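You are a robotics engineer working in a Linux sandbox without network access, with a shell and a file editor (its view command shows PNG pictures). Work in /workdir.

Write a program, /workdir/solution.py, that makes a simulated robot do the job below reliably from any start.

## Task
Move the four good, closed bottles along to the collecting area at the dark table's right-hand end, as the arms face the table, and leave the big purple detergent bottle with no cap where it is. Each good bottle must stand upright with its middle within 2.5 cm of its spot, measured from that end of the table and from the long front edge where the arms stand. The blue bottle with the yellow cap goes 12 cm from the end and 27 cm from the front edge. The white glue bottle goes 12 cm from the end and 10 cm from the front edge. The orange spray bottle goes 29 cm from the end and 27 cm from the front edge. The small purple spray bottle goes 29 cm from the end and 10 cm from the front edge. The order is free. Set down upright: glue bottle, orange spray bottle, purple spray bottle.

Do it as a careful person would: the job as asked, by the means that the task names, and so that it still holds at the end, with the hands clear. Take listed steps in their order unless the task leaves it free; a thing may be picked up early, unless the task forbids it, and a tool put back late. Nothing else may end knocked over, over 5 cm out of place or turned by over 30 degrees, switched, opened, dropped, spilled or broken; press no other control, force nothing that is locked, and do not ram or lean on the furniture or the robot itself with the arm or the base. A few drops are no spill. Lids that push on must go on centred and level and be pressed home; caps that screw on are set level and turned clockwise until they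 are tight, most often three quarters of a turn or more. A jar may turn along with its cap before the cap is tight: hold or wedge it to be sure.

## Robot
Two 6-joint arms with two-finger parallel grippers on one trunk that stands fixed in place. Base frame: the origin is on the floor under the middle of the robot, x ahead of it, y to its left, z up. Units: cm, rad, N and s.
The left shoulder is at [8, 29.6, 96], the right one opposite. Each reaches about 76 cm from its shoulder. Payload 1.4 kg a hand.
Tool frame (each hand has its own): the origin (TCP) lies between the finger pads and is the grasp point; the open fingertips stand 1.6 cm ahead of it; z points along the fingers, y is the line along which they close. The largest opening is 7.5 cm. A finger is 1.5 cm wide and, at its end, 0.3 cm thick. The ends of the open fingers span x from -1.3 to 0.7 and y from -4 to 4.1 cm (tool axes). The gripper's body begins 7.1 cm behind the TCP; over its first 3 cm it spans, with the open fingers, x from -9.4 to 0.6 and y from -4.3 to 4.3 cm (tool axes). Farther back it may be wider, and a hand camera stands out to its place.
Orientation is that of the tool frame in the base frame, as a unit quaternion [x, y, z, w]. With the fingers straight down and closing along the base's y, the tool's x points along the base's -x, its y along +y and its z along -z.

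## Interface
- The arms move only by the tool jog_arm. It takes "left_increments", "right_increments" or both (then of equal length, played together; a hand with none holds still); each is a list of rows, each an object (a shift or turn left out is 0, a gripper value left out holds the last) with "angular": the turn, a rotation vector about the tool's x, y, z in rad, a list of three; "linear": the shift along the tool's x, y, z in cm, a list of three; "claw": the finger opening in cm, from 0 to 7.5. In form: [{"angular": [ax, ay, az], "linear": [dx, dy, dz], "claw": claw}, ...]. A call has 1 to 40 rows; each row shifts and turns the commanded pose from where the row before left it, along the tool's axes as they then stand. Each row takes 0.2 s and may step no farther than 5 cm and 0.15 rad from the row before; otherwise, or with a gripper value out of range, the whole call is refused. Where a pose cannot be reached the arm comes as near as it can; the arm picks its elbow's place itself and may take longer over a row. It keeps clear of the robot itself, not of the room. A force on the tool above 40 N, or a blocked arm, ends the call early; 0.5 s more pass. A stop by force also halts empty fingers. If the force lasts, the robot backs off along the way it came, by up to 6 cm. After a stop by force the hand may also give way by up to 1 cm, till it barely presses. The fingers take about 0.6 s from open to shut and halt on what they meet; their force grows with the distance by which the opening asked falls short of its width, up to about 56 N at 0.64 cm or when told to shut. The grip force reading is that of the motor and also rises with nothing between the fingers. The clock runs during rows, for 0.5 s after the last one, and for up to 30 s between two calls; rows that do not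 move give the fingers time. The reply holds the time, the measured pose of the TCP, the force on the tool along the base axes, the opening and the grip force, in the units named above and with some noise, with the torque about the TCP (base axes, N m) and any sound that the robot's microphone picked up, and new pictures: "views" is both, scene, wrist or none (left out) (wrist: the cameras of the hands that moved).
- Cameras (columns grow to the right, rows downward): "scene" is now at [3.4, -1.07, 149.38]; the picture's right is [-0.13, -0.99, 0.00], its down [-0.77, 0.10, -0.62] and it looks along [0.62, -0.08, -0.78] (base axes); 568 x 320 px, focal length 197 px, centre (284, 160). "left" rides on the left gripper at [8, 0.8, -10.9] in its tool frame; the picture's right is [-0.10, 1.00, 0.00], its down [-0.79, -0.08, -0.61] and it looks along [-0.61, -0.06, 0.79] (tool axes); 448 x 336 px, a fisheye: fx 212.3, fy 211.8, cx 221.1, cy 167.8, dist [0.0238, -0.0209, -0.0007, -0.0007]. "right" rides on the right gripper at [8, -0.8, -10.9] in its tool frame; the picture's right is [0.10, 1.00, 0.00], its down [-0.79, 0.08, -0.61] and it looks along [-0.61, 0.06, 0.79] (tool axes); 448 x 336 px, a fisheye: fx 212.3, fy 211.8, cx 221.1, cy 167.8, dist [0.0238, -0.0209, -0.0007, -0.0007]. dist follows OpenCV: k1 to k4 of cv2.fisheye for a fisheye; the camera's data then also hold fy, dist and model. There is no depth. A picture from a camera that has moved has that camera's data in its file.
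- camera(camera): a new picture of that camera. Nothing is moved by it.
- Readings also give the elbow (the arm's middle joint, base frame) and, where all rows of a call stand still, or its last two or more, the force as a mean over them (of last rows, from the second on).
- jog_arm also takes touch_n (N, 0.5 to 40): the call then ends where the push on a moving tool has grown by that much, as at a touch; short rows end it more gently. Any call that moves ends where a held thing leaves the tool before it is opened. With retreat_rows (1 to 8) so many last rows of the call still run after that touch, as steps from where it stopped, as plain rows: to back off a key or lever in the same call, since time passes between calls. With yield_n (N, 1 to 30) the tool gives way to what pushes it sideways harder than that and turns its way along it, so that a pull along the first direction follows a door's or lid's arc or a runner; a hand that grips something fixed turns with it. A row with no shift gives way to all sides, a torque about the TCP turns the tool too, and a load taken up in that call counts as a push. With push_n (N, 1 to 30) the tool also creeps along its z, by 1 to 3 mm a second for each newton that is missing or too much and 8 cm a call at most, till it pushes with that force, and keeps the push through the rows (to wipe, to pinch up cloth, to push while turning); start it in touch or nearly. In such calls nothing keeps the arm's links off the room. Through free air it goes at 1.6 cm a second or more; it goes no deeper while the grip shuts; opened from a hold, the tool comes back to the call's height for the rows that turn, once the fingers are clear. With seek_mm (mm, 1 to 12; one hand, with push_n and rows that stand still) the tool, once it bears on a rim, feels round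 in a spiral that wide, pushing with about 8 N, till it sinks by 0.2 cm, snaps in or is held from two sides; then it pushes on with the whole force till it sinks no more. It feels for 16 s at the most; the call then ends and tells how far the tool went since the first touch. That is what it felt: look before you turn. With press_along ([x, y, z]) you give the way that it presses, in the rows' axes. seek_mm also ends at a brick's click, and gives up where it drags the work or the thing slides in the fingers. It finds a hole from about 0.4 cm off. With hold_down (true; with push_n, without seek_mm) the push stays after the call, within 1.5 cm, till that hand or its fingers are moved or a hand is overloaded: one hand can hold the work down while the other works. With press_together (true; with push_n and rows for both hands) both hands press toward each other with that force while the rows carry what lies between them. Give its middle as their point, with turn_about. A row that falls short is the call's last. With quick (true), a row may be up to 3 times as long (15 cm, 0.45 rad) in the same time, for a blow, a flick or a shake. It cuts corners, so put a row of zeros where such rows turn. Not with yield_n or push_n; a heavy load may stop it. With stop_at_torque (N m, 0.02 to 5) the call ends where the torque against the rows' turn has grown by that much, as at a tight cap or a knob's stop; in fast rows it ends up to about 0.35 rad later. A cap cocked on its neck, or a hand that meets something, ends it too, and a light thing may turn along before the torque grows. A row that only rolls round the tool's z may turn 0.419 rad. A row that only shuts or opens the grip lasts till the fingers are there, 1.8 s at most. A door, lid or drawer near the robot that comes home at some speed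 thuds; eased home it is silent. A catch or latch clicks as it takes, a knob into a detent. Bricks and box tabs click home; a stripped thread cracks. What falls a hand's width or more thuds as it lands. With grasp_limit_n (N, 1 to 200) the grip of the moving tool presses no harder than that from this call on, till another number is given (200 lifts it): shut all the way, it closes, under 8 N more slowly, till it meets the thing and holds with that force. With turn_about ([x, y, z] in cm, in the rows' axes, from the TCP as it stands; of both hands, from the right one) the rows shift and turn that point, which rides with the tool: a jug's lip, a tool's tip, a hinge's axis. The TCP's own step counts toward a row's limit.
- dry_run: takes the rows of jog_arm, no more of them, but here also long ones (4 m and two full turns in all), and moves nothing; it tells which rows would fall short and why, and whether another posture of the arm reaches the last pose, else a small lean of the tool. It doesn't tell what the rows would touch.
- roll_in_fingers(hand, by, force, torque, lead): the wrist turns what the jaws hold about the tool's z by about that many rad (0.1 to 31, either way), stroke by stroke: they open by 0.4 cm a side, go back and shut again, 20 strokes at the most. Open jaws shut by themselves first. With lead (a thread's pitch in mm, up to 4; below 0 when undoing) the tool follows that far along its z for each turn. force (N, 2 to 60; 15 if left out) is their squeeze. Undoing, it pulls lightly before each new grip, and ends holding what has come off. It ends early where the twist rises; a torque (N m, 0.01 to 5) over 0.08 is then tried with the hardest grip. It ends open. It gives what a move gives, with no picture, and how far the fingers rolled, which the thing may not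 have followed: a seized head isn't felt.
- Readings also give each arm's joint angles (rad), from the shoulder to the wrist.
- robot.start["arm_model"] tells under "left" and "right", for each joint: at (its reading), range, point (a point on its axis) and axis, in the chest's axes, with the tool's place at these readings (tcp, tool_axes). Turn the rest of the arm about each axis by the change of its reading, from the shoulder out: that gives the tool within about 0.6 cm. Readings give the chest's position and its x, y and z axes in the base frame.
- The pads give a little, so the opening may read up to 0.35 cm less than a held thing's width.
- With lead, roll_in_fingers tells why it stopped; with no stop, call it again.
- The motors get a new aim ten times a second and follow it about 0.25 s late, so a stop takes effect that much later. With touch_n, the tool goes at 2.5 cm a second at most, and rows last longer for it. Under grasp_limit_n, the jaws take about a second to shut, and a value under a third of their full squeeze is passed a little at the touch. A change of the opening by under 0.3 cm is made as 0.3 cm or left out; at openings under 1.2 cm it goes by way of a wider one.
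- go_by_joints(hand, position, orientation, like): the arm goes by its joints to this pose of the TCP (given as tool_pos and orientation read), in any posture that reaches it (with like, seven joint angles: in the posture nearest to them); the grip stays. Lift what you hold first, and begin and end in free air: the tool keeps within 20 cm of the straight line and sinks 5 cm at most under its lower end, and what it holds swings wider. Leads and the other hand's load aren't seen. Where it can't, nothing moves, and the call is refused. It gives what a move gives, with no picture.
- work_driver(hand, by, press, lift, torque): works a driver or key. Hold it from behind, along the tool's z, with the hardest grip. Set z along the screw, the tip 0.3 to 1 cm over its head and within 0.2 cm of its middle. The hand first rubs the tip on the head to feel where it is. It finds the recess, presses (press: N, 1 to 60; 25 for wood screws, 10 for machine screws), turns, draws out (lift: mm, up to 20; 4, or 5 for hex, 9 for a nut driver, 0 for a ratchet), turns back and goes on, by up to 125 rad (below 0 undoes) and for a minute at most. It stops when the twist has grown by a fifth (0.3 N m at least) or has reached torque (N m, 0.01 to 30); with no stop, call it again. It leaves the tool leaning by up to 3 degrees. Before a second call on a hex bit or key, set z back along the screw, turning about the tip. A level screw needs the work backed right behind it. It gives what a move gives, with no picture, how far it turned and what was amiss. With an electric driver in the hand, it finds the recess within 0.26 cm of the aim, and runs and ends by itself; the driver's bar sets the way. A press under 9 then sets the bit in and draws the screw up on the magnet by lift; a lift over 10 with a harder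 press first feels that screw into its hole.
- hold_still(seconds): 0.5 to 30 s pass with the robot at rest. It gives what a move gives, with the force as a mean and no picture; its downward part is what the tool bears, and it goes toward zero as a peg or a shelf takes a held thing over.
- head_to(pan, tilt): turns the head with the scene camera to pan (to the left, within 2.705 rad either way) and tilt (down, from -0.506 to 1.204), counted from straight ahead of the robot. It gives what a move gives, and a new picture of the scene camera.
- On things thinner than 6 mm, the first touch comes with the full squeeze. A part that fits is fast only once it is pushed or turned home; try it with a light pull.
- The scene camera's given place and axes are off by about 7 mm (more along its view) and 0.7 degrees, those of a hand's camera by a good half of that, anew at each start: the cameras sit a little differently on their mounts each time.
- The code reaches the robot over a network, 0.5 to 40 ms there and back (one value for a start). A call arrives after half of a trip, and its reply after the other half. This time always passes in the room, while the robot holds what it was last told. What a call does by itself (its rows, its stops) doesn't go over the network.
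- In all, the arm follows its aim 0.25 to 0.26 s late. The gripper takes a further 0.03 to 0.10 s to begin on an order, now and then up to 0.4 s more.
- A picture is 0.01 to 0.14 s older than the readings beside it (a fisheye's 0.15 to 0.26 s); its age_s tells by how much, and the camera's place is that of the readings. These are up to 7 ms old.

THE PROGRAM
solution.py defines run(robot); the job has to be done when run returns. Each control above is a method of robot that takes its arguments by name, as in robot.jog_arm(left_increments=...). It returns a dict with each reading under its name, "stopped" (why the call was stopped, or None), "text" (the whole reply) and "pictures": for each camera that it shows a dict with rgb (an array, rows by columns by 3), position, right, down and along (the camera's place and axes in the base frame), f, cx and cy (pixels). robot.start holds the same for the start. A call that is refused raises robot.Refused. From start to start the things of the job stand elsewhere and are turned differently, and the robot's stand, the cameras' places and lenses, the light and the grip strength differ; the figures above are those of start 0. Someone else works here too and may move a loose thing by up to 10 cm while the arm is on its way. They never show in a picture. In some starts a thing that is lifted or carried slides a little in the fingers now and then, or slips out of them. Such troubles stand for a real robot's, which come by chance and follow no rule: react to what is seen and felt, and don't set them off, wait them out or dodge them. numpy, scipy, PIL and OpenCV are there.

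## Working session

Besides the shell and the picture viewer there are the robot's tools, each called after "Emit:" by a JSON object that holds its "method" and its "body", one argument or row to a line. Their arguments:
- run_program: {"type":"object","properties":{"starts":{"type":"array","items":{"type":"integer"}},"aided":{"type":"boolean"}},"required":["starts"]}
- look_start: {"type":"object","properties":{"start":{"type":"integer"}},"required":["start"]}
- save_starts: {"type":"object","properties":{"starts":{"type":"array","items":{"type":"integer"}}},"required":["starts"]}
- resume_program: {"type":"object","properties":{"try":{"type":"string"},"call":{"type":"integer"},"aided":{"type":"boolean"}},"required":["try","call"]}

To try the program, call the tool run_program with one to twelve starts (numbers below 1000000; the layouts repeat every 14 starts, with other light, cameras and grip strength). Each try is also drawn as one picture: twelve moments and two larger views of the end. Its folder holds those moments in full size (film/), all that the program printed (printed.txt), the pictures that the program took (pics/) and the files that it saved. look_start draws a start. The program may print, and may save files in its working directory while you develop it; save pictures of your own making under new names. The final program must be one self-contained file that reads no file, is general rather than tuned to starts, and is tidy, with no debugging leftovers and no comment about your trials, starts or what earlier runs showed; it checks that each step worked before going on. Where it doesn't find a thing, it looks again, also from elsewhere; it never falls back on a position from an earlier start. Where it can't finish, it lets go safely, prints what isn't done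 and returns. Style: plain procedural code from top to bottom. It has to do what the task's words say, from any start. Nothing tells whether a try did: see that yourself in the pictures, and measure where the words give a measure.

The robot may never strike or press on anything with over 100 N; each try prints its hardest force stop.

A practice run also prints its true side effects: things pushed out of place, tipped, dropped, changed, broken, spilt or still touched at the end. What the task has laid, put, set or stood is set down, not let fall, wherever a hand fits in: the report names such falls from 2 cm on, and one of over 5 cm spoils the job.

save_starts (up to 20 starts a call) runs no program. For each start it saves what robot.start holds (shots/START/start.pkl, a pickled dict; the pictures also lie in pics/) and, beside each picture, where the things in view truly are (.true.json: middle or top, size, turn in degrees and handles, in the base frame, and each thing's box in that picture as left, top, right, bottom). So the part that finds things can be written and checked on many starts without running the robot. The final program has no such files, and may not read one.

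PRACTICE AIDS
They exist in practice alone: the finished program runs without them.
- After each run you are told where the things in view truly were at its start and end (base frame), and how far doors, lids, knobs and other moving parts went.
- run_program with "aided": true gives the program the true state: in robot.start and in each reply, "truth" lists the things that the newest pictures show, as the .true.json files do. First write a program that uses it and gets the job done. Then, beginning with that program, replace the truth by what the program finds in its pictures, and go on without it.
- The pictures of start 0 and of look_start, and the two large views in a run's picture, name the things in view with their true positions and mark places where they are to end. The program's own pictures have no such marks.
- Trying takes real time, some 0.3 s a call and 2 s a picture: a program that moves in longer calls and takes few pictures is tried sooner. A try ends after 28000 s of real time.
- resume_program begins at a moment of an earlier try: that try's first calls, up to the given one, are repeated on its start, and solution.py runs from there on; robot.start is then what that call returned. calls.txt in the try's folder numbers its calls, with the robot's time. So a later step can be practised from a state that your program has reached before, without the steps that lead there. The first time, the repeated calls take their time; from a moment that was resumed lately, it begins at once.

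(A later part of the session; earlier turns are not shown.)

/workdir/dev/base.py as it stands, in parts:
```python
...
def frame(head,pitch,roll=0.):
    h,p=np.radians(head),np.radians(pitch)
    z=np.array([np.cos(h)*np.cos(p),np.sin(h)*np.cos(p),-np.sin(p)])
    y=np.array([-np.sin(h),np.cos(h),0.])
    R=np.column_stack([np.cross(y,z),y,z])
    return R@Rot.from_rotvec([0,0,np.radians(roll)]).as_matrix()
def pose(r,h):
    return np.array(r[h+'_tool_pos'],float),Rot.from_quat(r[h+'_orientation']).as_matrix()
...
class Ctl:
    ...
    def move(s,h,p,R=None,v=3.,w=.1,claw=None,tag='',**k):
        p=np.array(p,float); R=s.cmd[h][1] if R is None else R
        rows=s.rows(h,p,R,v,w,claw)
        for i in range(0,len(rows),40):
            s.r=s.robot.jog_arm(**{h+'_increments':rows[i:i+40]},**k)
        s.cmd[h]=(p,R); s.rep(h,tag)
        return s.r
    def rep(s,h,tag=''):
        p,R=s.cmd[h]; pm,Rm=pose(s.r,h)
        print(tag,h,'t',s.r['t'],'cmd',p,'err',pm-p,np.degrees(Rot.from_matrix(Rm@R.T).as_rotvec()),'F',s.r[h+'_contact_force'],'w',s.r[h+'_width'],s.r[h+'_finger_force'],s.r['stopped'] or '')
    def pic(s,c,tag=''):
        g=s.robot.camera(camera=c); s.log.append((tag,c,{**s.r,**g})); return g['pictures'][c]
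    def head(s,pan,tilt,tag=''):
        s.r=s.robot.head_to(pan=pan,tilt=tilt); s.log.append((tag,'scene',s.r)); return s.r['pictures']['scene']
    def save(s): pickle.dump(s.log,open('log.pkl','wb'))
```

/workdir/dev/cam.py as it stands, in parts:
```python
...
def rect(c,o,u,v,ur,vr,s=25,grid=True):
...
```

View /workdir/pics/m.png

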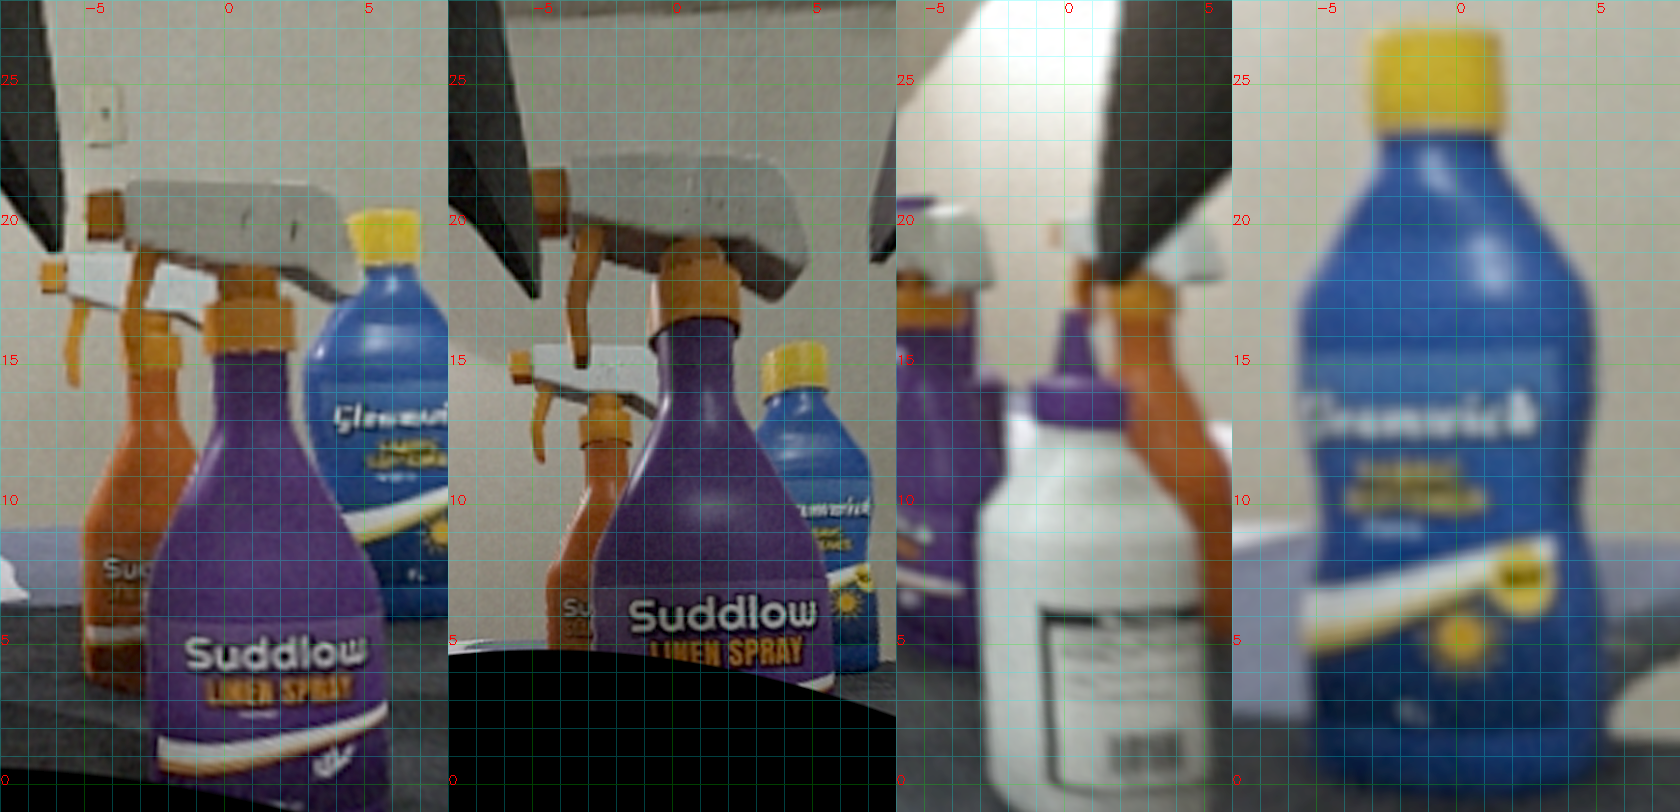

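View /workdir/pics/m2.png

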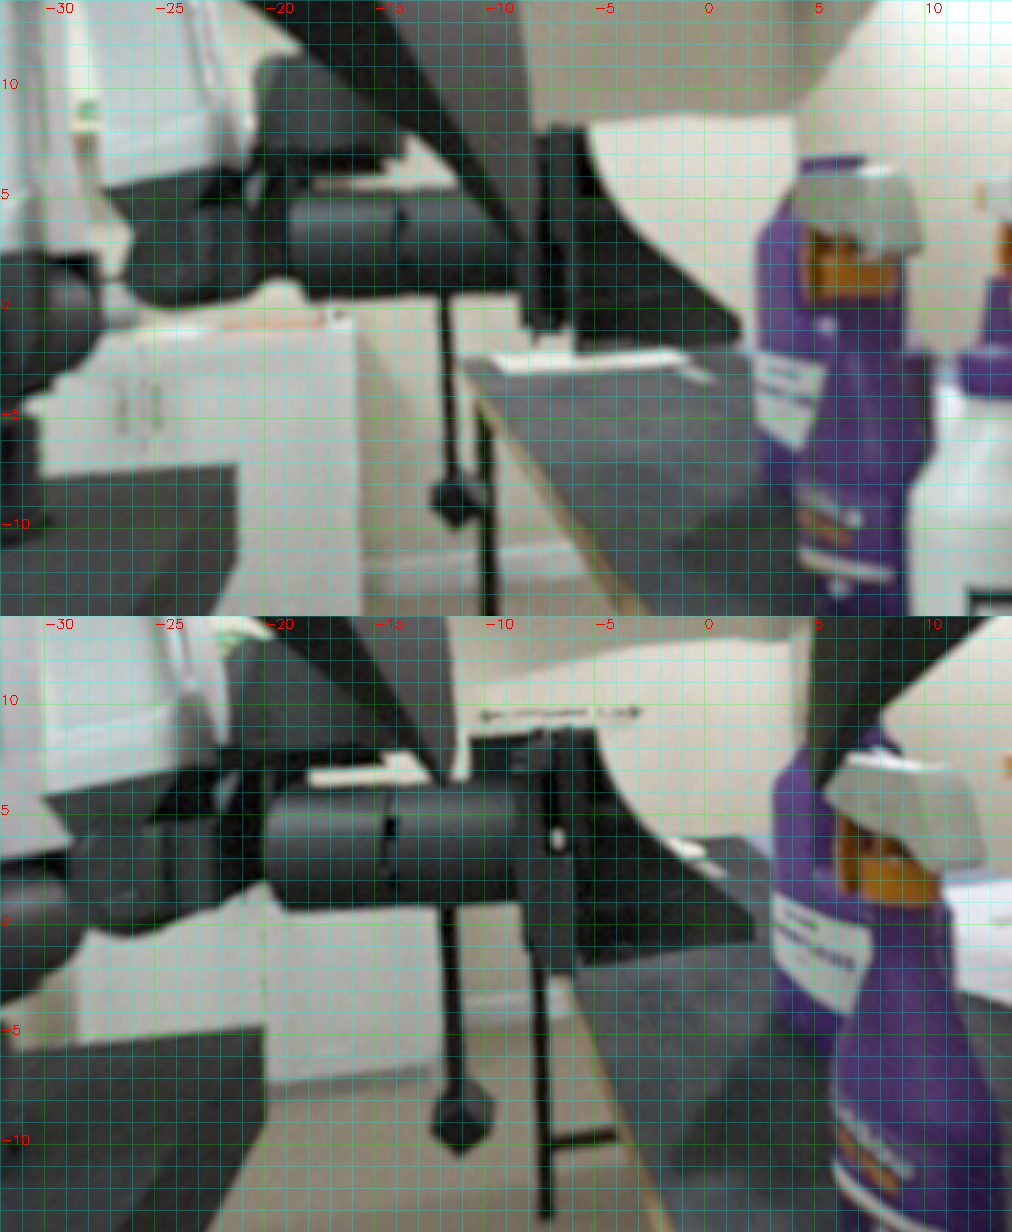

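```bash
cd /workdir; cat > dev/e2.py <<'E'
PARK={'left':([22,50,100],frame(50,60)),'right':([28,-42,100],frame(-28,60))}
def goto(c,h,p,R,tag='',**k):
    p=np.array(p,float); c.move(h,p,R,tag=tag,**k)
    e=p-pose(c.r,h)[0]
    if np.linalg.norm(e)>.25: c.move(h,p+e,R,tag=tag+' fix')
def job(c,h,name,p,head,pitch,q,head2,vias=(),pre=None):
    p=np.array(p,float); q=np.array(q,float); R=frame(head,pitch); a=frame(head,max(pitch,20))[:,2]
    for v in pre or []: c.move(h,*v)
    c.move(h,p-13*a+[0,0,5],R,claw=7.5)
    for d in (13,8,4,0):
        goto(c,h,p-d*a,R,tag=f'{name} d{d}',v=2); c.pic(h,f'{name} d{d}')
    c.pic('scene',name+' at')
    c.r=c.robot.jog_arm(**{h+'_increments':[{'claw':0},{},{},{}]},grasp_limit_n=40); c.rep(h,'closed'); c.pic(h,name+' closed')
    for i in range(3):
        c.move(h,c.cmd[h][0]+[0,0,1],tag='lift',v=.5)
    c.r=c.robot.hold_still(seconds=1); c.rep(h,'still'); c.pic(h,name+' held'); c.pic('scene',name+' held')
    print([t for t in c.log[-1][2]['truth'] if name in t['name']][:1])
    z=c.cmd[h][0][2]
    for v,hd in vias: c.move(h,[v[0],v[1],z],frame(hd,pitch),v=1.5,w=.06,tag='via')
    R=frame(head2,pitch); c.move(h,[q[0],q[1],z],R,v=1.5,w=.06,tag='carried')
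    c.pic(h,name+' over'); c.pic('scene',name+' over')
    print([t for t in c.log[-1][2]['truth'] if name in t['name']][:1])
    for i in range(8):
        c.move(h,c.cmd[h][0]-[0,0,.5],tag='down',v=.25)
    c.pic('scene',name+' down')
    print([t for t in c.log[-1][2]['truth'] if name in t['name']][:1])
    c.r=c.robot.jog_arm(**{h+'_increments':[{'claw':7.5},{},{}]}); c.rep(h,'open'); c.pic(h,name+' open')
    a=frame(head2,max(pitch,45))[:,2]
    c.move(h,c.cmd[h][0]-10*a,v=2); c.pic(h,name+' off')
    c.move(h,c.cmd[h][0]-10*a,frame(head2,40))
    c.move(h,*PARK[h]); c.pic('scene',name+' done')
def run(robot):
    c=Ctl(robot)
    p,R=c.cmd['left']
    c.move('left',[24,p[1],p[2]+2],frame(0,90)); c.move('left',[24,p[1],100],frame(0,70)); c.move('left',*PARK['left'])
    c.move('right',[30,-30,100],frame(0,70)); c.move('right',*PARK['right'])
    c.head(.05,.85)
    job(c,'right','softener',[51.8,8.7,104.8],40,15,[66,-26],4)
    job(c,'right','glue',[47.2,19.9,94.2],50,15,[49,-26],5)
    job(c,'left','linen',[47.4,31.95,100.8],90,45,[49,-9],-42,pre=[([32,25,112],frame(20,50))],vias=[([47,15],30)])
    job(c,'left','stain',[59.8,32.85,100.8],67,0,[64,-6],-32,pre=[([38,25,112],frame(10,30))],vias=[([60,15],20)])
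    c.save()
E
cat dev/base.py dev/e2.py > solution.py
```

```text
(no output)
```

Emit:
{"method": "run_program", "body": {
  "starts": [2],
  "aided": true
}}

```text
start 2: the program ran to its end; ended at 167 s after 175 calls; force stops 0; side effects: none; picture: runs/005_start2/film.png
truly, at the start (base frame, cm): fabric softener middle [51.8, 8.7, 93.1], turned -90.0 degrees; table right end top [58.5, -19.0, 80.0], turned -90.0 degrees; glue bottle middle [47.2, 19.9, 88.7], turned 2.0 degrees; stain spray bottle middle [59.8, 33.5, 91.2], turned -90.0 degrees; linen spray bottle middle [47.4, 32.6, 91.2], turned -90.0 degrees; linen spray bottle trigger middle [47.4, 35.7, 98.0], turned to -0.0 degrees (shut 0.0, open 20.0); stain spray bottle trigger middle [59.8, 36.6, 98.0], turned to -0.0 degrees (shut 0.0, open 20.0); laundry detergent middle [59.0, 48.7, 94.1], turned -90.0 degrees; lid middle [51.8, 8.7, 104.8], turned -90.0 degrees; chevron reflector middle [70.4, 17.0, 80.0], its own corners [[67.7, 20.8, 80.0], [67.7, 13.2, 80.0], [74.0, 17.0, 80.0], [74.0, 17.0, 80.0]], 100% lying open
truly, at the end (base frame, cm): fabric softener middle [64.4, -23.0, 93.1], turned -123.0 degrees; table right end top [58.5, -19.0, 80.0], turned -90.0 degrees; glue bottle middle [48.9, -26.0, 88.8], turned -43.0 degrees; stain spray bottle middle [59.8, 33.5, 91.2], turned -90.0 degrees; linen spray bottle middle [47.3, 32.6, 91.2], turned -86.0 degrees; lid middle [64.4, -23.0, 104.8], turned -123.0 degrees
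truly, parts that move: linen spray bottle trigger turns from 0 (shut) to 20 (open) degrees: -0 at the start, -0 to -0 on the way, -0 at the end; stain spray bottle trigger turns from 0 (shut) to 20 (open) degrees: -0 at the start, -0 to -0 on the way, -0 at the end
7  -55.96    9.9 ] [   5.38   14.13 -104.62] F [0.7, -0.6, -1.0] w 0.0 16.2 
lift left t 149.0 cmd [111.64  57.92  96.96] err [-102.67  -55.96    8.9 ] [   5.38   14.13 -104.62] F [1.0, 0.3, -1.5] w 0.0 15.6 
still left t 150.5 cmd [111.64  57.92  96.96] err [-102.67  -55.96    8.9 ] [   5.38   14.13 -104.62] F [-0.1, -0.1, -2.4] w 0.0 15.8 
[{'name': 'stain spray bottle', 'centre': [59.8, 33.5, 91.2], 'size': [9.9, 5.2, 22.5], 'yaw': -90.0, 'tilt': 0, 'foot_top_z': [80.0, 102.5]}]
via left t 152.8 cmd [60.   15.   96.96] err [-53.8   -7.06  10.49] [  9.5   10.52 -62.53] F [-0.5, 0.0, -1.1] w 0.0 15.6 
carried left t 154.9 cmd [64.   -6.   96.96] err [-65.54   7.98  10.23] [ 10.47   7.8  -34.87] F [-4.2, 0.1, 4.0] w 0.0 15.2 
[{'name': 'stain spray bottle', 'centre': [59.8, 33.5, 91.2], 'size': [9.9, 5.2, 22.5], 'yaw': -90.0, 'tilt': 0, 'foot_top_z': [80.0, 102.5]}]
down left t 155.8 cmd [64.   -6.   96.46] err [-65.5    8.01  10.06] [ 10.71   7.74 -34.8 ] F [-3.9, 0.6, 2.3] w 0.0 16.0 
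down left t 156.8 cmd [64.   -6.   95.96] err [-65.55   8.13  10.04] [ 10.93   7.59 -34.91] F [-1.0, -0.4, 2.0] w 0.0 15.6 
down left t 157.7 cmd [64.   -6.   95.46] err [-65.6    8.3   10.12] [ 11.14   7.71 -35.13] F [-1.2, -1.5, 2.3] w 0.0 16.1 
down left t 158.6 cmd [64.   -6.   94.96] err [-65.54   8.38  10.08] [ 11.3    7.66 -35.13] F [-0.6, -1.4, 1.2] w 0.0 15.8 
down left t 159.5 cmd [64.   -6.   94.46] err [-65.65   8.55  10.1 ] [ 11.06   7.73 -35.2 ] F [-0.3, -1.1, 2.3] w 0.0 15.8 
down left t 160.4 cmd [64.   -6.   93.96] err [-65.68   8.68  10.14] [ 11.     7.83 -35.31] F [-0.9, -1.4, 2.4] w 0.0 16.2 
down left t 161.3 cmd [64.   -6.   93.46] err [-65.73   8.89  10.23] [ 11.13   7.7  -35.26] F [-0.7, -0.8, 1.4] w 0.0 15.9 
down left t 162.2 cmd [64.   -6.   92.96] err [-65.85   8.94  10.38] [ 10.58   7.86 -34.98] F [0.5, -1.8, 2.5] w 0.0 15.8 
[{'name': 'stain spray bottle', 'centre': [59.8, 33.5, 91.2], 'size': [9.9, 5.2, 22.5], 'yaw': -90.0, 'tilt': 0, 'foot_top_z': [80.0, 102.5]}]
open left t 163.8 cmd [64.   -6.   92.96] err [-63.25  10.22  10.52] [ 13.24   1.76 -30.02] F [4.2, 14.0, 4.0] w 7.36 0.1 
 left t 165.5 cmd [ 58.    -2.25 100.03] err [-61.83  10.15  11.15] [ 11.16   7.78 -34.72] F [4.8, -2.3, -4.2] w 7.48 0.1 
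 left t 166.4 cmd [ 52.01   1.49 107.1 ] err [-56.49   7.41   6.37] [-13.64 -12.91 -35.27] F [0.4, -0.3, -1.2] w 7.48 0.1 
 left t 167.2 cmd [ 22.  50. 100.] err [-26.47 -41.11  13.48] [  -5.67  -45.4  -112.54] F [0.4, 0.3, -0.6] w 7.48 0.1
```

```bash
cd /workdir; sed -n '1,125p' runs/005_start2/printed.txt | cut -c1-175 | sed -e 's/  */ /g' -e "s/'size.*'yaw/yaw/" | head -108
```

```text
 left t 1.1 cmd [24. 30.28 90.51] err [ 0.52 -0.06 -0.13] [ 0.34 -0.46 0. ] F [0.5, 0.3, -0.2] w 7.5 0.0 
 left t 2.4 cmd [ 24. 30.28 100. ] err [ 0.04 0.05 -0.36] [0.09 0.08 0.13] F [-0.1, -2.5, -3.1] w 7.5 0.1 
 left t 4.8 cmd [ 22. 50. 100.] err [-0.12 -0.27 -0.09] [-0.56 0.54 -0.51] F [0.1, -2.0, -0.9] w 7.5 0.0 
 right t 6.5 cmd [ 30. -30. 100.] err [ 0.34 -0.19 0.24] [ 0.04 -0.39 -0.23] F [0.2, -0.4, -1.0] w 7.5 0.0 
 right t 8.2 cmd [ 28. -42. 100.] err [-0.22 -0.04 0.09] [-0.05 0.51 0.02] F [1.8, -1.4, 3.6] w 7.5 0.1 
 right t 13.0 cmd [ 42.44 0.85 114.25] err [-0.32 -0.13 -0.22] [-0.22 0.3 -0.29] F [-4.3, -4.6, -4.8] w 7.5 0.1 
softener d13 right t 14.1 cmd [ 42.44 0.85 109.25] err [-0.08 0.04 0.66] [ 0.35 -0.27 -0.17] F [-0.4, 0.3, 3.8] w 7.5 0.0 
softener d13 fix right t 14.8 cmd [ 42.52 0.81 108.58] err [-0.14 -0.04 0.39] [ 0.2 -0.06 -0.07] F [-0.4, 2.0, 2.4] w 7.5 0.0 
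softener d8 right t 16.0 cmd [ 46.04 3.87 107.54] err [-0.2 -0.33 -0.07] [-0.36 0.52 -0.04] F [-5.9, -4.2, -3.4] w 7.5 0.0 
softener d8 fix right t 16.7 cmd [ 46.24 4.2 107.6 ] err [-0.18 -0.34 -0.19] [-0.31 0.46 0.15] F [-5.8, -4.6, -3.4] w 7.5 0.0 
softener d4 right t 17.6 cmd [ 48.92 6.28 106.17] err [-0.37 -0.33 -0.27] [-0.36 0.52 -0.04] F [-5.6, -4.6, -1.9] w 7.5 0.1 
softener d4 fix right t 18.4 cmd [ 49.29 6.62 106.44] err [-0.17 -0.22 0.23] [ 0.32 -0.19 -0.15] F [-3.9, -3.4, -1.8] w 7.5 0.0 
softener d0 right t 19.3 cmd [ 51.8 8.7 104.8] err [-0.27 -0.2 0.27] [0.05 0.15 0.03] F [-5.5, -4.8, -0.9] w 7.5 0.0 
softener d0 fix right t 20.0 cmd [ 52.07 8.9 104.53] err [-0.38 -0.25 0.11] [-0.15 0.43 -0.05] F [-4.1, -2.9, -0.5] w 7.5 0.2 
closed right t 22.0 cmd [ 52.07 8.9 104.53] err [-0.21 -0.27 0.31] [-0.14 0.07 -0.3 ] F [-2.4, -2.6, -0.3] w 4.82 40.4 
lift right t 22.9 cmd [ 52.07 8.9 105.53] err [-0.22 -0.31 -0.63] [-0.54 0.7 -0.29] F [-6.2, -6.3, -5.5] w 4.82 40.2 
lift right t 23.8 cmd [ 52.07 8.9 106.53] err [-0.32 -0.36 -1.57] [-1.35 1.72 -0.29] F [-2.4, -2.9, -3.6] w 4.82 40.1 
lift right t 24.7 cmd [ 52.07 8.9 107.53] err [-0.4 -0.49 -2.55] [-2.21 2.8 -0.47] F [-5.1, -4.2, -5.4] w 4.82 39.9 
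still right t 26.2 cmd [ 52.07 8.9 107.53] err [-0.38 -0.52 -2.55] [-2.27 2.78 -0.38] F [-5.8, -4.4, -4.9] w 4.82 39.7 
[{'name': 'fabric softener', 'centre': [51.7, 8.5, 93.2], yaw': -89.0, 'tilt': 0, 'foot_top_z': [80.0, 106.3]}]
carried right t 32.0 cmd [ 66. -26. 107.53] err [-1.22 1.63 -2.68] [1.63 5.12 2.31] F [-12.2, 0.9, -5.3] w 4.82 39.7 
[{'name': 'fabric softener', 'centre': [64.4, -23.4, 93.3], yaw': -122.0, 'tilt': 3, 'foot_top_z': [79.9, 106.8]}]
down right t 33.0 cmd [ 66. -26. 107.03] err [-1.18 1.62 -2.16] [1.48 5.03 2.33] F [-2.7, 2.1, -1.0] w 4.82 40.7 
down right t 33.9 cmd [ 66. -26. 106.53] err [-1.13 1.6 -1.66] [1.49 4.71 2.33] F [3.1, 2.1, 3.1] w 4.82 40.0 
down right t 34.8 cmd [ 66. -26. 106.03] err [-0.96 1.6 -1.2 ] [1.54 3.72 2.49] F [-0.4, 2.7, 1.5] w 4.82 40.2 
down right t 35.7 cmd [ 66. -26. 105.53] err [-0.82 1.61 -0.75] [1.57 2.9 2.49] F [-0.2, 2.3, 2.7] w 4.82 40.5 
down right t 36.6 cmd [ 66. -26. 105.03] err [-0.72 1.64 -0.27] [1.58 2.07 2.32] F [0.9, 2.5, 4.4] w 4.82 39.8 
down right t 37.5 cmd [ 66. -26. 104.53] err [-0.65 1.64 0.2 ] [1.69 1.43 2.4 ] F [1.4, 2.0, 3.8] w 4.82 39.9 
down right t 38.5 cmd [ 66. -26. 104.03] err [-0.56 1.63 0.67] [1.71 0.93 2.39] F [-1.0, 1.2, 4.1] w 4.82 39.7 
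down right t 39.4 cmd [ 66. -26. 103.53] err [-0.49 1.64 1.14] [1.73 0.29 2.4 ] F [-1.2, 3.7, 4.2] w 4.82 39.2 
[{'name': 'fabric softener', 'centre': [64.9, -23.5, 93.3], yaw': -123.0, 'tilt': 3, 'foot_top_z': [79.9, 106.6]}]
open right t 40.7 cmd [ 66. -26. 103.53] err [-0.45 1.23 1. ] [ 1.07 -0.15 1.59] F [-1.0, 1.3, 2.3] w 7.5 0.1 
 right t 42.2 cmd [ 58.95 -26.49 110.6 ] err [0.44 0.23 0.34] [ 0.61 -0.51 0.5 ] F [4.8, 0.2, 1.7] w 7.5 0.1 
 right t 43.8 cmd [ 51.89 -26.99 117.67] err [-0.13 0.19 0.13] [ 0.48 -0.29 0.14] F [-3.3, -0.3, -5.7] w 7.5 0.1 
 right t 46.7 cmd [ 28. -42. 100.] err [-0.08 0.03 0.06] [0.11 0.24 0.1 ] F [4.6, 0.0, 4.3] w 7.5 0.0 
 right t 50.8 cmd [ 39.35 10.54 103.65] err [-0.33 -0.16 -0.07] [-0.08 0.82 -0.42] F [-2.2, -4.5, -0.2] w 7.5 0.1 
glue d13 right t 52.0 cmd [39.35 10.54 98.65] err [-0.05 0.13 0.69] [ 0.57 -0.14 -0.3 ] F [0.0, 1.1, 3.9] w 7.5 0.1 
glue d13 fix right t 52.8 cmd [39.4 10.41 97.95] err [-0.11 0.23 0.61] [ 0.39 -0.13 -0.25] F [-1.1, -3.8, 2.0] w 7.5 0.1 
glue d8 right t 53.9 cmd [42.37 14.14 96.94] err [-0.36 0.08 0.43] [ 0.77 -0.3 -0.05] F [-4.9, -6.2, 0.4] w 7.5 0.1 
glue d8 fix right t 54.6 cmd [42.73 14.06 96.5 ] err [-0.44 -0.01 0.05] [-0.02 0.24 0.04] F [-3.0, -2.3, 0.9] w 7.5 0.0 
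glue d4 right t 55.5 cmd [44.78 17.02 95.57] err [-0.4 0.01 0.46] [ 0.67 -0.43 0.16] F [-4.9, -5.9, 0.0] w 7.5 0.0 
glue d4 fix right t 56.2 cmd [45.19 17.01 95.11] err [-0.49 0.08 0.05] [0.17 0.05 0.08] F [-3.6, -4.9, 0.8] w 7.5 0.0 
glue d0 right t 57.2 cmd [47.2 19.9 94.2] err [-0.16 0.11 0.46] [ 0.73 -0.4 0.08] F [-6.1, -7.7, 1.2] w 7.5 0.1 
glue d0 fix right t 57.9 cmd [47.36 19.79 93.74] err [-0.26 0.2 0.57] [ 0.45 -0.17 0.08] F [-2.1, -2.9, 1.0] w 7.5 0.0 
closed right t 60.5 cmd [47.36 19.79 93.74] err [-0.23 0.16 0.35] [ 0.32 -0.16 -0.17] F [-2.1, -2.2, -0.5] w 2.9 40.4 
lift right t 61.4 cmd [47.36 19.79 94.74] err [-0.28 0.2 -0.6 ] [ 0.11 0.12 -0.04] F [-1.8, -1.8, -1.1] w 2.9 40.7 
lift right t 62.3 cmd [47.36 19.79 95.74] err [-0.31 0.05 -1.52] [-0.77 0.88 -0. ] F [-0.2, 0.3, -3.2] w 2.9 40.9 
lift right t 63.2 cmd [47.36 19.79 96.74] err [-0.45 -0.12 -2.47] [-1.96 1.86 -0.05] F [-1.4, 0.5, -4.5] w 2.9 40.7 
still right t 64.7 cmd [47.36 19.79 96.74] err [-0.45 -0.11 -2.48] [-1.96 1.86 -0.05] F [0.6, -0.7, -4.3] w 2.9 40.5 
[{'name': 'glue bottle', 'centre': [46.7, 19.6, 88.8], yaw': 2.0, 'tilt': 4, 'foot_top_z': [79.9, 97.8]}]
carried right t 71.5 cmd [ 49. -26. 96.74] err [-0.87 -0.01 -2.42] [-0.2 4.88 0.07] F [2.7, 1.0, -1.7] w 2.9 40.2 
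[{'name': 'glue bottle', 'centre': [47.7, -26.0, 89.5], yaw': -43.0, 'tilt': 5, 'foot_top_z': [80.4, 98.5]}]
down right t 72.5 cmd [ 49. -26. 96.24] err [-0.92 -0.01 -1.88] [-0.09 4.4 0.14] F [-0.1, 0.1, -0.2] w 2.9 41.1 
down right t 73.4 cmd [ 49. -26. 95.74] err [-1.11 -0.02 -1.98] [-0.1 4.56 0.14] F [0.0, 0.5, 0.1] w 2.9 40.4 
down right t 74.3 cmd [ 49. -26. 95.24] err [-0.98 -0.06 -1.55] [-0.07 3.89 0.14] F [-0.8, 1.5, -0.2] w 2.9 41.4 
down right t 75.2 cmd [ 49. -26. 94.74] err [-0.71 0.05 -1.12] [0.06 3.01 0.21] F [-0.4, 0.2, 3.5] w 2.9 40.3 
down right t 76.1 cmd [ 49. -26. 94.24] err [-0.48 0.06 -0.66] [0.1 2.09 0.2 ] F [-0.6, 0.7, 2.0] w 2.9 40.8 
down right t 77.0 cmd [ 49. -26. 93.74] err [-0.26 0.07 -0.17] [0.21 1.2 0.11] F [-0.9, -0.6, 1.6] w 2.9 40.2 
down right t 78.0 cmd [ 49. -26. 93.24] err [-0.22 0.11 0.28] [0.28 0.15 0.28] F [-0.6, 0.2, 5.0] w 2.9 40.4 
down right t 78.9 cmd [ 49. -26. 92.74] err [-0.02 0.16 0.75] [ 0.32 -0.68 0.28] F [-1.0, -0.5, 4.6] w 2.9 39.9 
[{'name': 'glue bottle', 'centre': [49.0, -25.9, 88.8], yaw': -43.0, 'tilt': 1, 'foot_top_z': [80.0, 97.5]}]
open right t 81.2 cmd [ 49. -26. 92.74] err [0. 0.16 0.78] [ 0.48 -0.83 0.26] F [0.3, -0.3, -0.3] w 7.46 0.0 
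 right t 83.0 cmd [ 41.96 -26.62 99.81] err [0.12 0.04 0.36] [ 0.48 -0.67 0.25] F [3.6, -0.8, -0.1] w 7.46 0.0 
 right t 84.5 cmd [ 34.91 -27.23 106.88] err [-0.13 0.1 -0.21] [0.04 0. 0.08] F [-1.1, -0.9, -4.1] w 7.46 0.0 
 right t 86.4 cmd [ 28. -42. 100.] err [0.12 0.02 0.43] [-0.04 -0.55 0.36] F [-2.5, 0.7, -2.6] w 7.46 0.0 
 left t 89.0 cmd [ 32. 25. 112.] err [-0.02 -0.14 -0.15] [-0.19 0.08 -0.33] F [-1.6, 2.3, -4.4] w 7.5 0.1 
 left t 90.5 cmd [ 47.4 22.76 114.99] err [-10.42 1.44 -2.13] [ -3.13 1.77 -47.19] F [-3.5, 4.5, -6.1] w 7.5 0.1 
linen d13 left t 91.6 cmd [ 47.4 22.76 109.99] err [-10.37 1.34 -2.25] [ -3.13 2.51 -47.24] F [4.7, -2.4, 4.1] w 7.5 0.0 
linen d13 fix left t 92.9 cmd [ 57.77 21.42 112.24] err [-16.04 -3.89 -2.8 ] [ -3.21 1.69 -47.23] F [-2.2, 3.1, -3.1] w 7.5 0.1 
linen d8 left t 94.8 cmd [ 47.4 26.29 106.46] err [-9.25 1.84 -3.04] [ -2.6 2.08 -47.07] F [3.4, -4.1, 2.1] w 7.5 0.0 
linen d8 fix left t 96.2 cmd [ 56.65 24.46 109.49] err [-13.66 -4.03 -3.06] [ -3.1 1.65 -47.35] F [-5.7, 5.1, -4.9] w 7.5 0.1 
linen d4 left t 97.9 cmd [ 47.4 29.12 103.63] err [-7.3 1.06 -3.24] [ -2.6 2.23 -47.01] F [4.9, -3.1, 1.7] w 7.5 0.0 
linen d4 fix left t 99.0 cmd [ 54.7 28.06 106.87] err [-10.4 -4.08 -3.17] [ -3.07 1.52 -47.5 ] F [-4.0, 3.9, -3.8] w 7.5 0.0 
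linen d0 left t 100.7 cmd [ 47.4 31.95 100.8 ] err [-5.53 -0.13 -3.42] [ -2.71 2.34 -47.03] F [1.2, -0.6, -0.2] w 7.5 0.0 
linen d0 fix left t 101.8 cmd [ 52.93 32.08 104.22] err [-7.24 -3.99 -3.25] [ -2.99 1.29 -47.58] F [-3.4, 2.3, -2.4] w 7.5 0.1 
closed left t 105.0 cmd [ 52.93 32.08 104.22] err [-7.2 -4.2 -3.26] [ -3.14 1.51 -47.68] F [-0.5, 0.6, -0.3] w 0.0 14.1 
lift left t 105.9 cmd [ 52.93 32.08 105.22] err [-7.3 -4.11 -3.45] [ -3.11 1.85 -47.67] F [-4.2, 1.4, -2.2] w 0.0 13.9 
lift left t 106.8 cmd [ 52.93 32.08 106.22] err [-7.09 -4.14 -3.41] [ -3.07 1.06 -47.68] F [-4.5, 2.1, -3.0] w 0.0 13.9 
lift left t 107.8 cmd [ 52.93 32.08 107.22] err [-6.99 -4.14 -3.47] [ -2.88 1.03 -47.61] F [-4.1, 1.7, -2.8] w 0.0 14.2 
still left t 109.3 cmd [ 52.93 32.08 107.22] err [-6.99 -4.14 -3.47] [ -2.88 1.03 -47.61] F [-3.9, 1.7, -2.7] w 0.0 13.9 
[{'name': 'linen spray bottle', 'centre': [47.3, 32.6, 91.2], yaw': -86.0, 'tilt': 0, 'foot_top_z': [80.0, 102.5]}]
via left t 113.4 cmd [ 47. 15. 107.22] err [-17.26 5.93 -2.17] [ -2.7 1.16 -47.11] F [1.9, -1.6, 3.0] w 0.0 14.0 
carried left t 118.3 cmd [ 49. -9. 107.22] err [-35.88 12.54 -1.45] [ -2.33 2.37 -47.05] F [3.1, 0.0, 1.1] w 0.0 13.8 
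[{'name': 'linen spray bottle', 'centre': [47.3, 32.6, 91.2], yaw': -86.0, 'tilt': 0, 'foot_top_z': [80.0, 102.5]}]
down left t 119.3 cmd [ 49. -9. 106.72] err [-35.75 12.29 -1.03] [ -2.72 1.95 -47.13] F [1.0, -1.0, 2.0] w 0.0 14.0 
down left t 120.2 cmd [ 49. -9. 106.22] err [-35.87 12.32 -1.08] [ -2.55 1.96 -47.28] F [1.8, -1.7, 3.7] w 0.0 13.9 
down left t 121.1 cmd [ 49. -9. 105.72] err [-35.92 12.28 -1.08] [ -2.59 2.04 -47.5 ] F [0.4, -1.0, -0.3] w 0.0 13.8 
down left t 122.0 cmd [ 49. -9. 105.22] err [-36.04 12.17 -1.1 ] [ -2.73 1.98 -47.49] F [1.1, -2.0, 0.1] w 0.0 13.6 
down left t 123.0 cmd [ 49. -9. 104.72] err [-36.08 12.13 -1.05] [ -2.59 2.04 -47.5 ] F [2.4, -1.4, 1.2] w 0.0 13.8 
down left t 123.9 cmd [ 49. -9. 104.22] err [-36.07 12.1 -0.98] [ -2.63 1.94 -47.46] F [1.2, -1.1, 1.9] w 0.0 14.0 
down left t 124.8 cmd [ 49. -9. 103.72] err [-36.09 12.14 -1.12] [ -2.63 1.94 -47.46] F [1.6, 0.0, 2.4] w 0.0 14.5 
down left t 125.7 cmd [ 49. -9. 103.22] err [-36.12 12.21 -1.15] [ -2.41 2.09 -47.57] F [1.4, -0.6, 1.8] w 0.0 14.1 
[{'name': 'linen spray bottle', 'centre': [47.3, 32.6, 91.2], yaw': -86.0, 'tilt': 0, 'foot_top_z': [80.0, 102.5]}]
open left t 127.2 cmd [ 49. -9. 103.22] err [-36.09 12.16 -1.1 ] [ -2.77 1.99 -47.42] F [1.1, -1.1, 2.0] w 7.5 0.1 
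 left t 129.0 cmd [ 43.75 -4.27 110.29] err [-30.56 14.66 -1.7 ] [ -2.37 1.82 -47.12] F [-2.2, -2.0, -3.4] w 7.5 0.2 
 left t 130.1 cmd [ 38.49 0.46 117.36] err [-25.17 15.04 -3.82] [ -0.95 2.2 -47.02] F [-3.5, -3.4, -4.0] w 7.5 0.0 
 left t 130.8 cmd [ 22. 50. 100.] err [ -8.52 -34.35 13.58] [ -11.08 -23.77 -136.28] F [0.5, -0.8, 1.8] w 7.5 0.0 
 left t 131.6 cmd [ 38. 25. 112.] err [-24.8 -9.35 1.68] [ 4.81 9.81 -98.82] F [0.9, -0.3, 1.8] w 7.5 0.2 
 left t 134.5 cmd [ 55.03 21.61 110.25] err [-47.57 -19.92 -0.54] [ 5.12 14.18 -104.62] F [3.4, 0.8, -1.3] w 7.5 0.0 
stain d13 left t 135.4 cmd [ 55.03 21.61 105.25] err [-47.56 -19.52 1.84] [ 5. 13.97 -104.1 ] F [-1.9, -0.8, 2.4] w 7.5 0.0 
stain d13 fix left t 136.1 cmd [102.58 41.12 103.4 ] err [-95.05 -39.64 3.59] [ 5.27 13.6 -104.14] F [-1.9, -0.8, 2.4] w 7.5 0.0 
stain d8 left t 137.4 cmd [ 56.86 25.93 103.54] err [-49.49 -19. 4.11] [ 5.42 14.37 -104.09] F [2.4, 0.2, -1.6] w 7.5 0.0 
stain d8 fix left t 138.6 cmd [106.36 44.93 99.42] err [-98.73 -43.36 6.98] [ 4.67 13.65 -104.38] F [-2.5, -0.3, 2.1] w 7.5 0.1 
stain d4 left t 139.9 cmd [ 58.33 29.39 102.17] err [-50.45 -21.84 5.28] [ 5.19 14.56 -104.18] F [4.5, 1.1, -2.6] w 7.5 0.0 
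stain d4 fix left t 141.0 cmd [108.78 51.23 96.89] err [-100.62 -49.43 9.13] [ 4.51 13.55 -104.39] F [-2.5, -0.7, 2.0] w 7.5 0.1 
stain d0 left t 142.3 cmd [ 59.8 32.85 100.8 ] err [-51.84 -25.07 6.84] [ 4.96 14.41 -104.28] F [3.3, 0.4, -1.6] w 7.5 0.0 
stain d0 fix left t 143.5 cmd [111.64 57.92 93.96] err [-102.76 -55.92 12.28] [ 4.28 13.39 -104.48] F [-0.3, 1.7, 1.3] w 7.5 0.1 
closed left t 146.6 cmd [111.64 57.92 93.96] err [-102.73 -56.03 11.91] [ 5.14 13.98 -104.86] F [-1.6, -1.3, -0.1] w 0.0 15.7 
```

View /workdir/runs/005_start2/film.png

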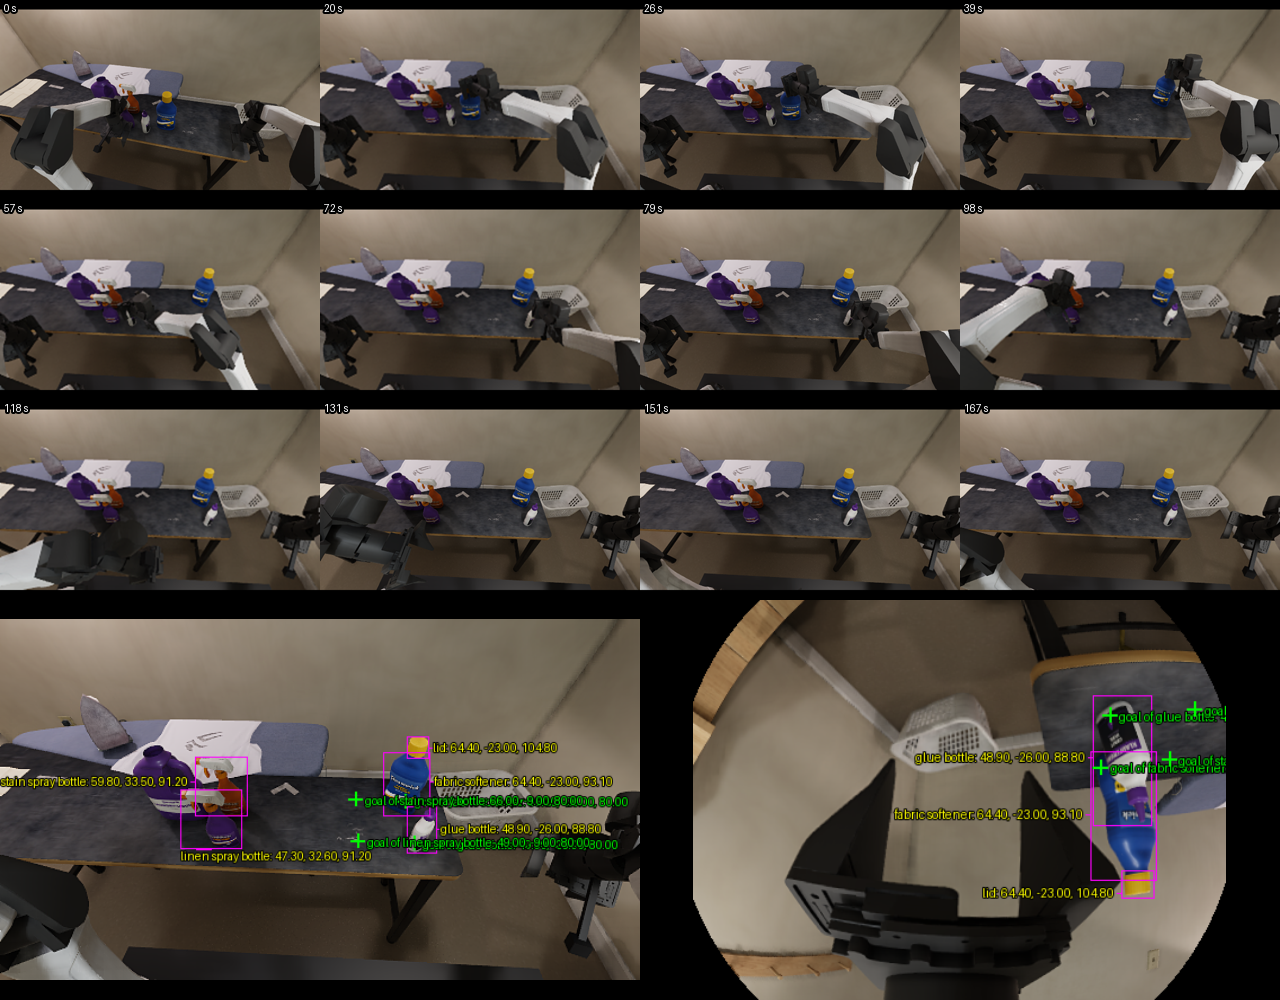

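```bash
cd /workdir; cat > dev/kin.py <<'E'
"""Moves the four closed bottles to their spots at the right-hand end of the dark table."""
import cv2
import numpy as np
from scipy.ndimage import map_coordinates, maximum_filter
from scipy.spatial import cKDTree
from scipy.spatial.transform import Rotation

# Lengths are in cm, angles in rad, forces in N. A hand pose is (x, y, z, heading, pitch): the
# fingers point along the heading, pitched down by the pitch, and close along a level line.

UP = np.array([0.0, 0.0, 1.0])
DEG = np.pi / 180
TABLE_Z = 80.0
OPEN = 7.5

ARM_BASE = {"left": np.array([6.0, 30.0, 96.0]), "right": np.array([6.0, -30.0, 96.0])}
SHOULDER_OUT, UPPER_ARM, FOREARM, WRIST_LINK, HAND_LENGTH, HAND_CRANK = 2.0, 26.4, 25.22, 7.38, 16.68, 4.33
JOINT_LOW = np.array([-1.5, -0.9, 0.36, -1.22, -1.42, -1.9])
JOINT_HIGH = np.array([1.5, 1.9, 2.68, 1.70, 1.42, 1.9])
JOINT_STIFFNESS = np.array([8000.0, 8000.0, 8000.0, 1000.0, 1000.0, 1000.0])  # N cm / rad
PARK = {"left": np.array([23.0, 51.0, 104.0, 50 * DEG, 55 * DEG]),
        "right": np.array([26.0, -44.0, 104.0, -35 * DEG, 55 * DEG])}


# ---------------------------------------------------------------- arm geometry

def wrap(angle, period=2 * np.pi):
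    return (angle + period / 2) % period - period / 2


def dot(a, b):
    return np.sum(a * b, axis=-1)


def level(heading):
    """The level unit vector with this heading."""
    return np.stack([np.cos(heading), np.sin(heading), np.zeros_like(heading)], axis=-1)


def tool_axes(poses):
    """The tool's x, y and z (as columns) for hand poses."""
    heading, pitch = poses[..., 3], poses[..., 4, None]
    z = np.cos(pitch) * level(heading) - np.sin(pitch) * UP
    y = level(heading + np.pi / 2)
    return np.stack([np.cross(y, z), y, z], axis=-1)


def joints_for(hand, poses):
    """Turn, shoulder, elbow and wrist pitch, yaw and roll; the elbow is 0 for a pose out of reach."""
    axes = tool_axes(poses)
    x, z = axes[..., 0], axes[..., 2]
    wrist = poses[:, :3] - HAND_LENGTH * z - HAND_CRANK * x - ARM_BASE[hand]
    turn = np.arctan2(wrist[:, 1], wrist[:, 0])
    out, side = level(turn), level(turn + np.pi / 2)
    lean = np.arctan2(dot(z, out), z[:, 2]) % (2 * np.pi)
    far = dot(wrist, out) - SHOULDER_OUT - WRIST_LINK * np.sin(lean)
    high = wrist[:, 2] - WRIST_LINK * np.cos(lean)
    elbow = np.arccos(np.clip((far ** 2 + high ** 2 - UPPER_ARM ** 2 - FOREARM ** 2) / (2 * UPPER_ARM * FOREARM), -1, 1))
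    shoulder = np.arctan2(far, high) - np.arctan2(FOREARM * np.sin(elbow), UPPER_ARM + FOREARM * np.cos(elbow))
    unrolled = np.cos(lean)[:, None] * out - np.sin(lean)[:, None] * UP
    roll = np.arctan2(dot(np.cross(unrolled, x), z), dot(unrolled, x))
    return np.stack([turn, shoulder, elbow, lean - shoulder - elbow, np.arcsin(np.clip(dot(z, side), -1, 1)), roll], axis=1)


def arm_chain(hand, joints):
    """A point on each joint, the joints' axes, the TCP and the tool's axes."""
    out, side = level(joints[:, 0]), level(joints[:, 0] + np.pi / 2)
    leans = np.cumsum(joints[:, 1:4], axis=1).T[..., None]
    links = np.sin(leans) * out + np.cos(leans) * UP
    shoulder = ARM_BASE[hand] + SHOULDER_OUT * out
    elbow = shoulder + UPPER_ARM * links[0]
    pitch = elbow + FOREARM * links[1]
    wrist = pitch + WRIST_LINK * links[2]
    yaw, roll = joints[:, 4, None], joints[:, 5, None]
    z = np.cos(yaw) * links[2] + np.sin(yaw) * side
    unrolled = np.cross(side, links[2])
    x = np.cos(roll) * unrolled + np.sin(roll) * np.cross(z, unrolled)
    points = np.stack([shoulder - SHOULDER_OUT * out, shoulder, elbow, pitch, wrist, wrist], axis=1)
    hinges = np.stack([np.broadcast_to(UP, z.shape), side, side, side, -unrolled, z], axis=1)
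    return points, hinges, wrist + HAND_LENGTH * z + HAND_CRANK * x, np.stack([x, np.cross(z, x), z], axis=-1)


def give_under(hand, joints, load):
    """How far the soft joints have to be commanded past their places to bear a weight at the TCP."""
    points, hinges, tcp, _ = arm_chain(hand, joints)
    return dot(hinges, np.cross(tcp[:, None] - points, UP)) * np.reshape(load, (-1, 1)) / JOINT_STIFFNESS
E
python3 - <<'E'
exec(open('dev/kin.py').read())
np.set_printoptions(precision=3,suppress=True)
P=np.array([[47.4,22.76,115,90*DEG,45*DEG],[34,8,104,75*DEG,35*DEG],[49,-26,94.3,5*DEG,15*DEG]])
q=joints_for('left',P[:1]); print(q)
q=joints_for('right',P[1:]); pts,h,t,R=arm_chain('right',q); print(q,t,np.abs(R-tool_axes(P[1:])).max())
# numeric check of the hinge signs
for j in range(6):
    d=np.zeros(6); d[j]=1e-4
    print(j,(arm_chain('right',q+d)[2]-t)[0]/1e-4,np.cross(h[0,j],t[0]-pts[0,j]))
qc=joints_for('right',np.array([[49,-26,96.74,5*DEG,15*DEG]])); qm=joints_for('right',np.array([[49-.87,-26,96.74-2.42,5*DEG,19.88*DEG]]))
print(qc-qm, give_under('right',qm,1))
E
```

```text
[[-0.368  0.833  0.     2.654  0.72  -2.07 ]]
[[ 0.825  0.153  1.434  0.653  0.391 -0.293]
 [ 0.096  0.041  2.306 -0.514 -0.008  0.002]] [[ 34.    8.  104. ]
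 [ 49.  -26.   94.3]] 3.3306690738754696e-16
0 [-38.001  27.998   0.   ] [-38.  28.   0.]
1 [  5.424   5.877 -44.915] [  5.426   5.879 -44.915]
2 [-12.273 -13.297 -40.902] [-12.272 -13.296 -40.903]
3 [-12.    -13.001 -15.686] [-12.    -13.001 -15.686]
4 [-14.448   7.787   3.225] [-14.448   7.787   3.225]
5 [-4.182  1.121  0.   ] [-4.182  1.121  0.   ]
[[-0.003 -0.021 -0.008 -0.055  0.002 -0.002]] [[ 0.    -0.005 -0.005 -0.021 -0.     0.   ]]
```

```bash
cd /workdir; python3 - <<'E'
import sys; sys.path.insert(0,'dev')
from cam import *
L=pickle.load(open('runs/005_start2/log.pkl','rb'))
D={(t,c):r['pictures'][c] for t,c,r in L}
def side(c,o,ur,vr,s=26):
    d=np.array(o)-c['position']; d[2]=0; d/=np.linalg.norm(d); print(np.degrees(np.arctan2(d[1],d[0])),c['position'])
    return rect(c,o,[d[1],-d[0],0],[0,0,1],ur,vr,s)
L2=pickle.load(open('runs/004_start13/log.pkl','rb'))
c9=L2[9][2]['pictures']['left']
ims=[side(D['glue d13','right'],[47.2,19.9,80],(-5,5),(-1,29)),side(c9,[46.6,9.2,80],(-5,5),(-1,29)),side(D['softener off','right'],[64.4,-23,80],(-7,7),(-1,29)),
 side(D['glue d8','right'],[59.8,32.85,80],(-7,6),(-1,29)),rect(c9,[59,42.8,80],[0,-1,0],[0,0,1],(-10,10),(-1,29),26)]
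cv2.imwrite('pics/m.png',np.hstack(ims))
E
```

```text
51.22464709888673 [31.68  0.58 93.67]
-36.476868737709964 [21.28 27.92 94.29]
15.789336056658858 [ 46.93 -27.94 106.05]
49.06601868744683 [34.71  3.92 91.77]
```

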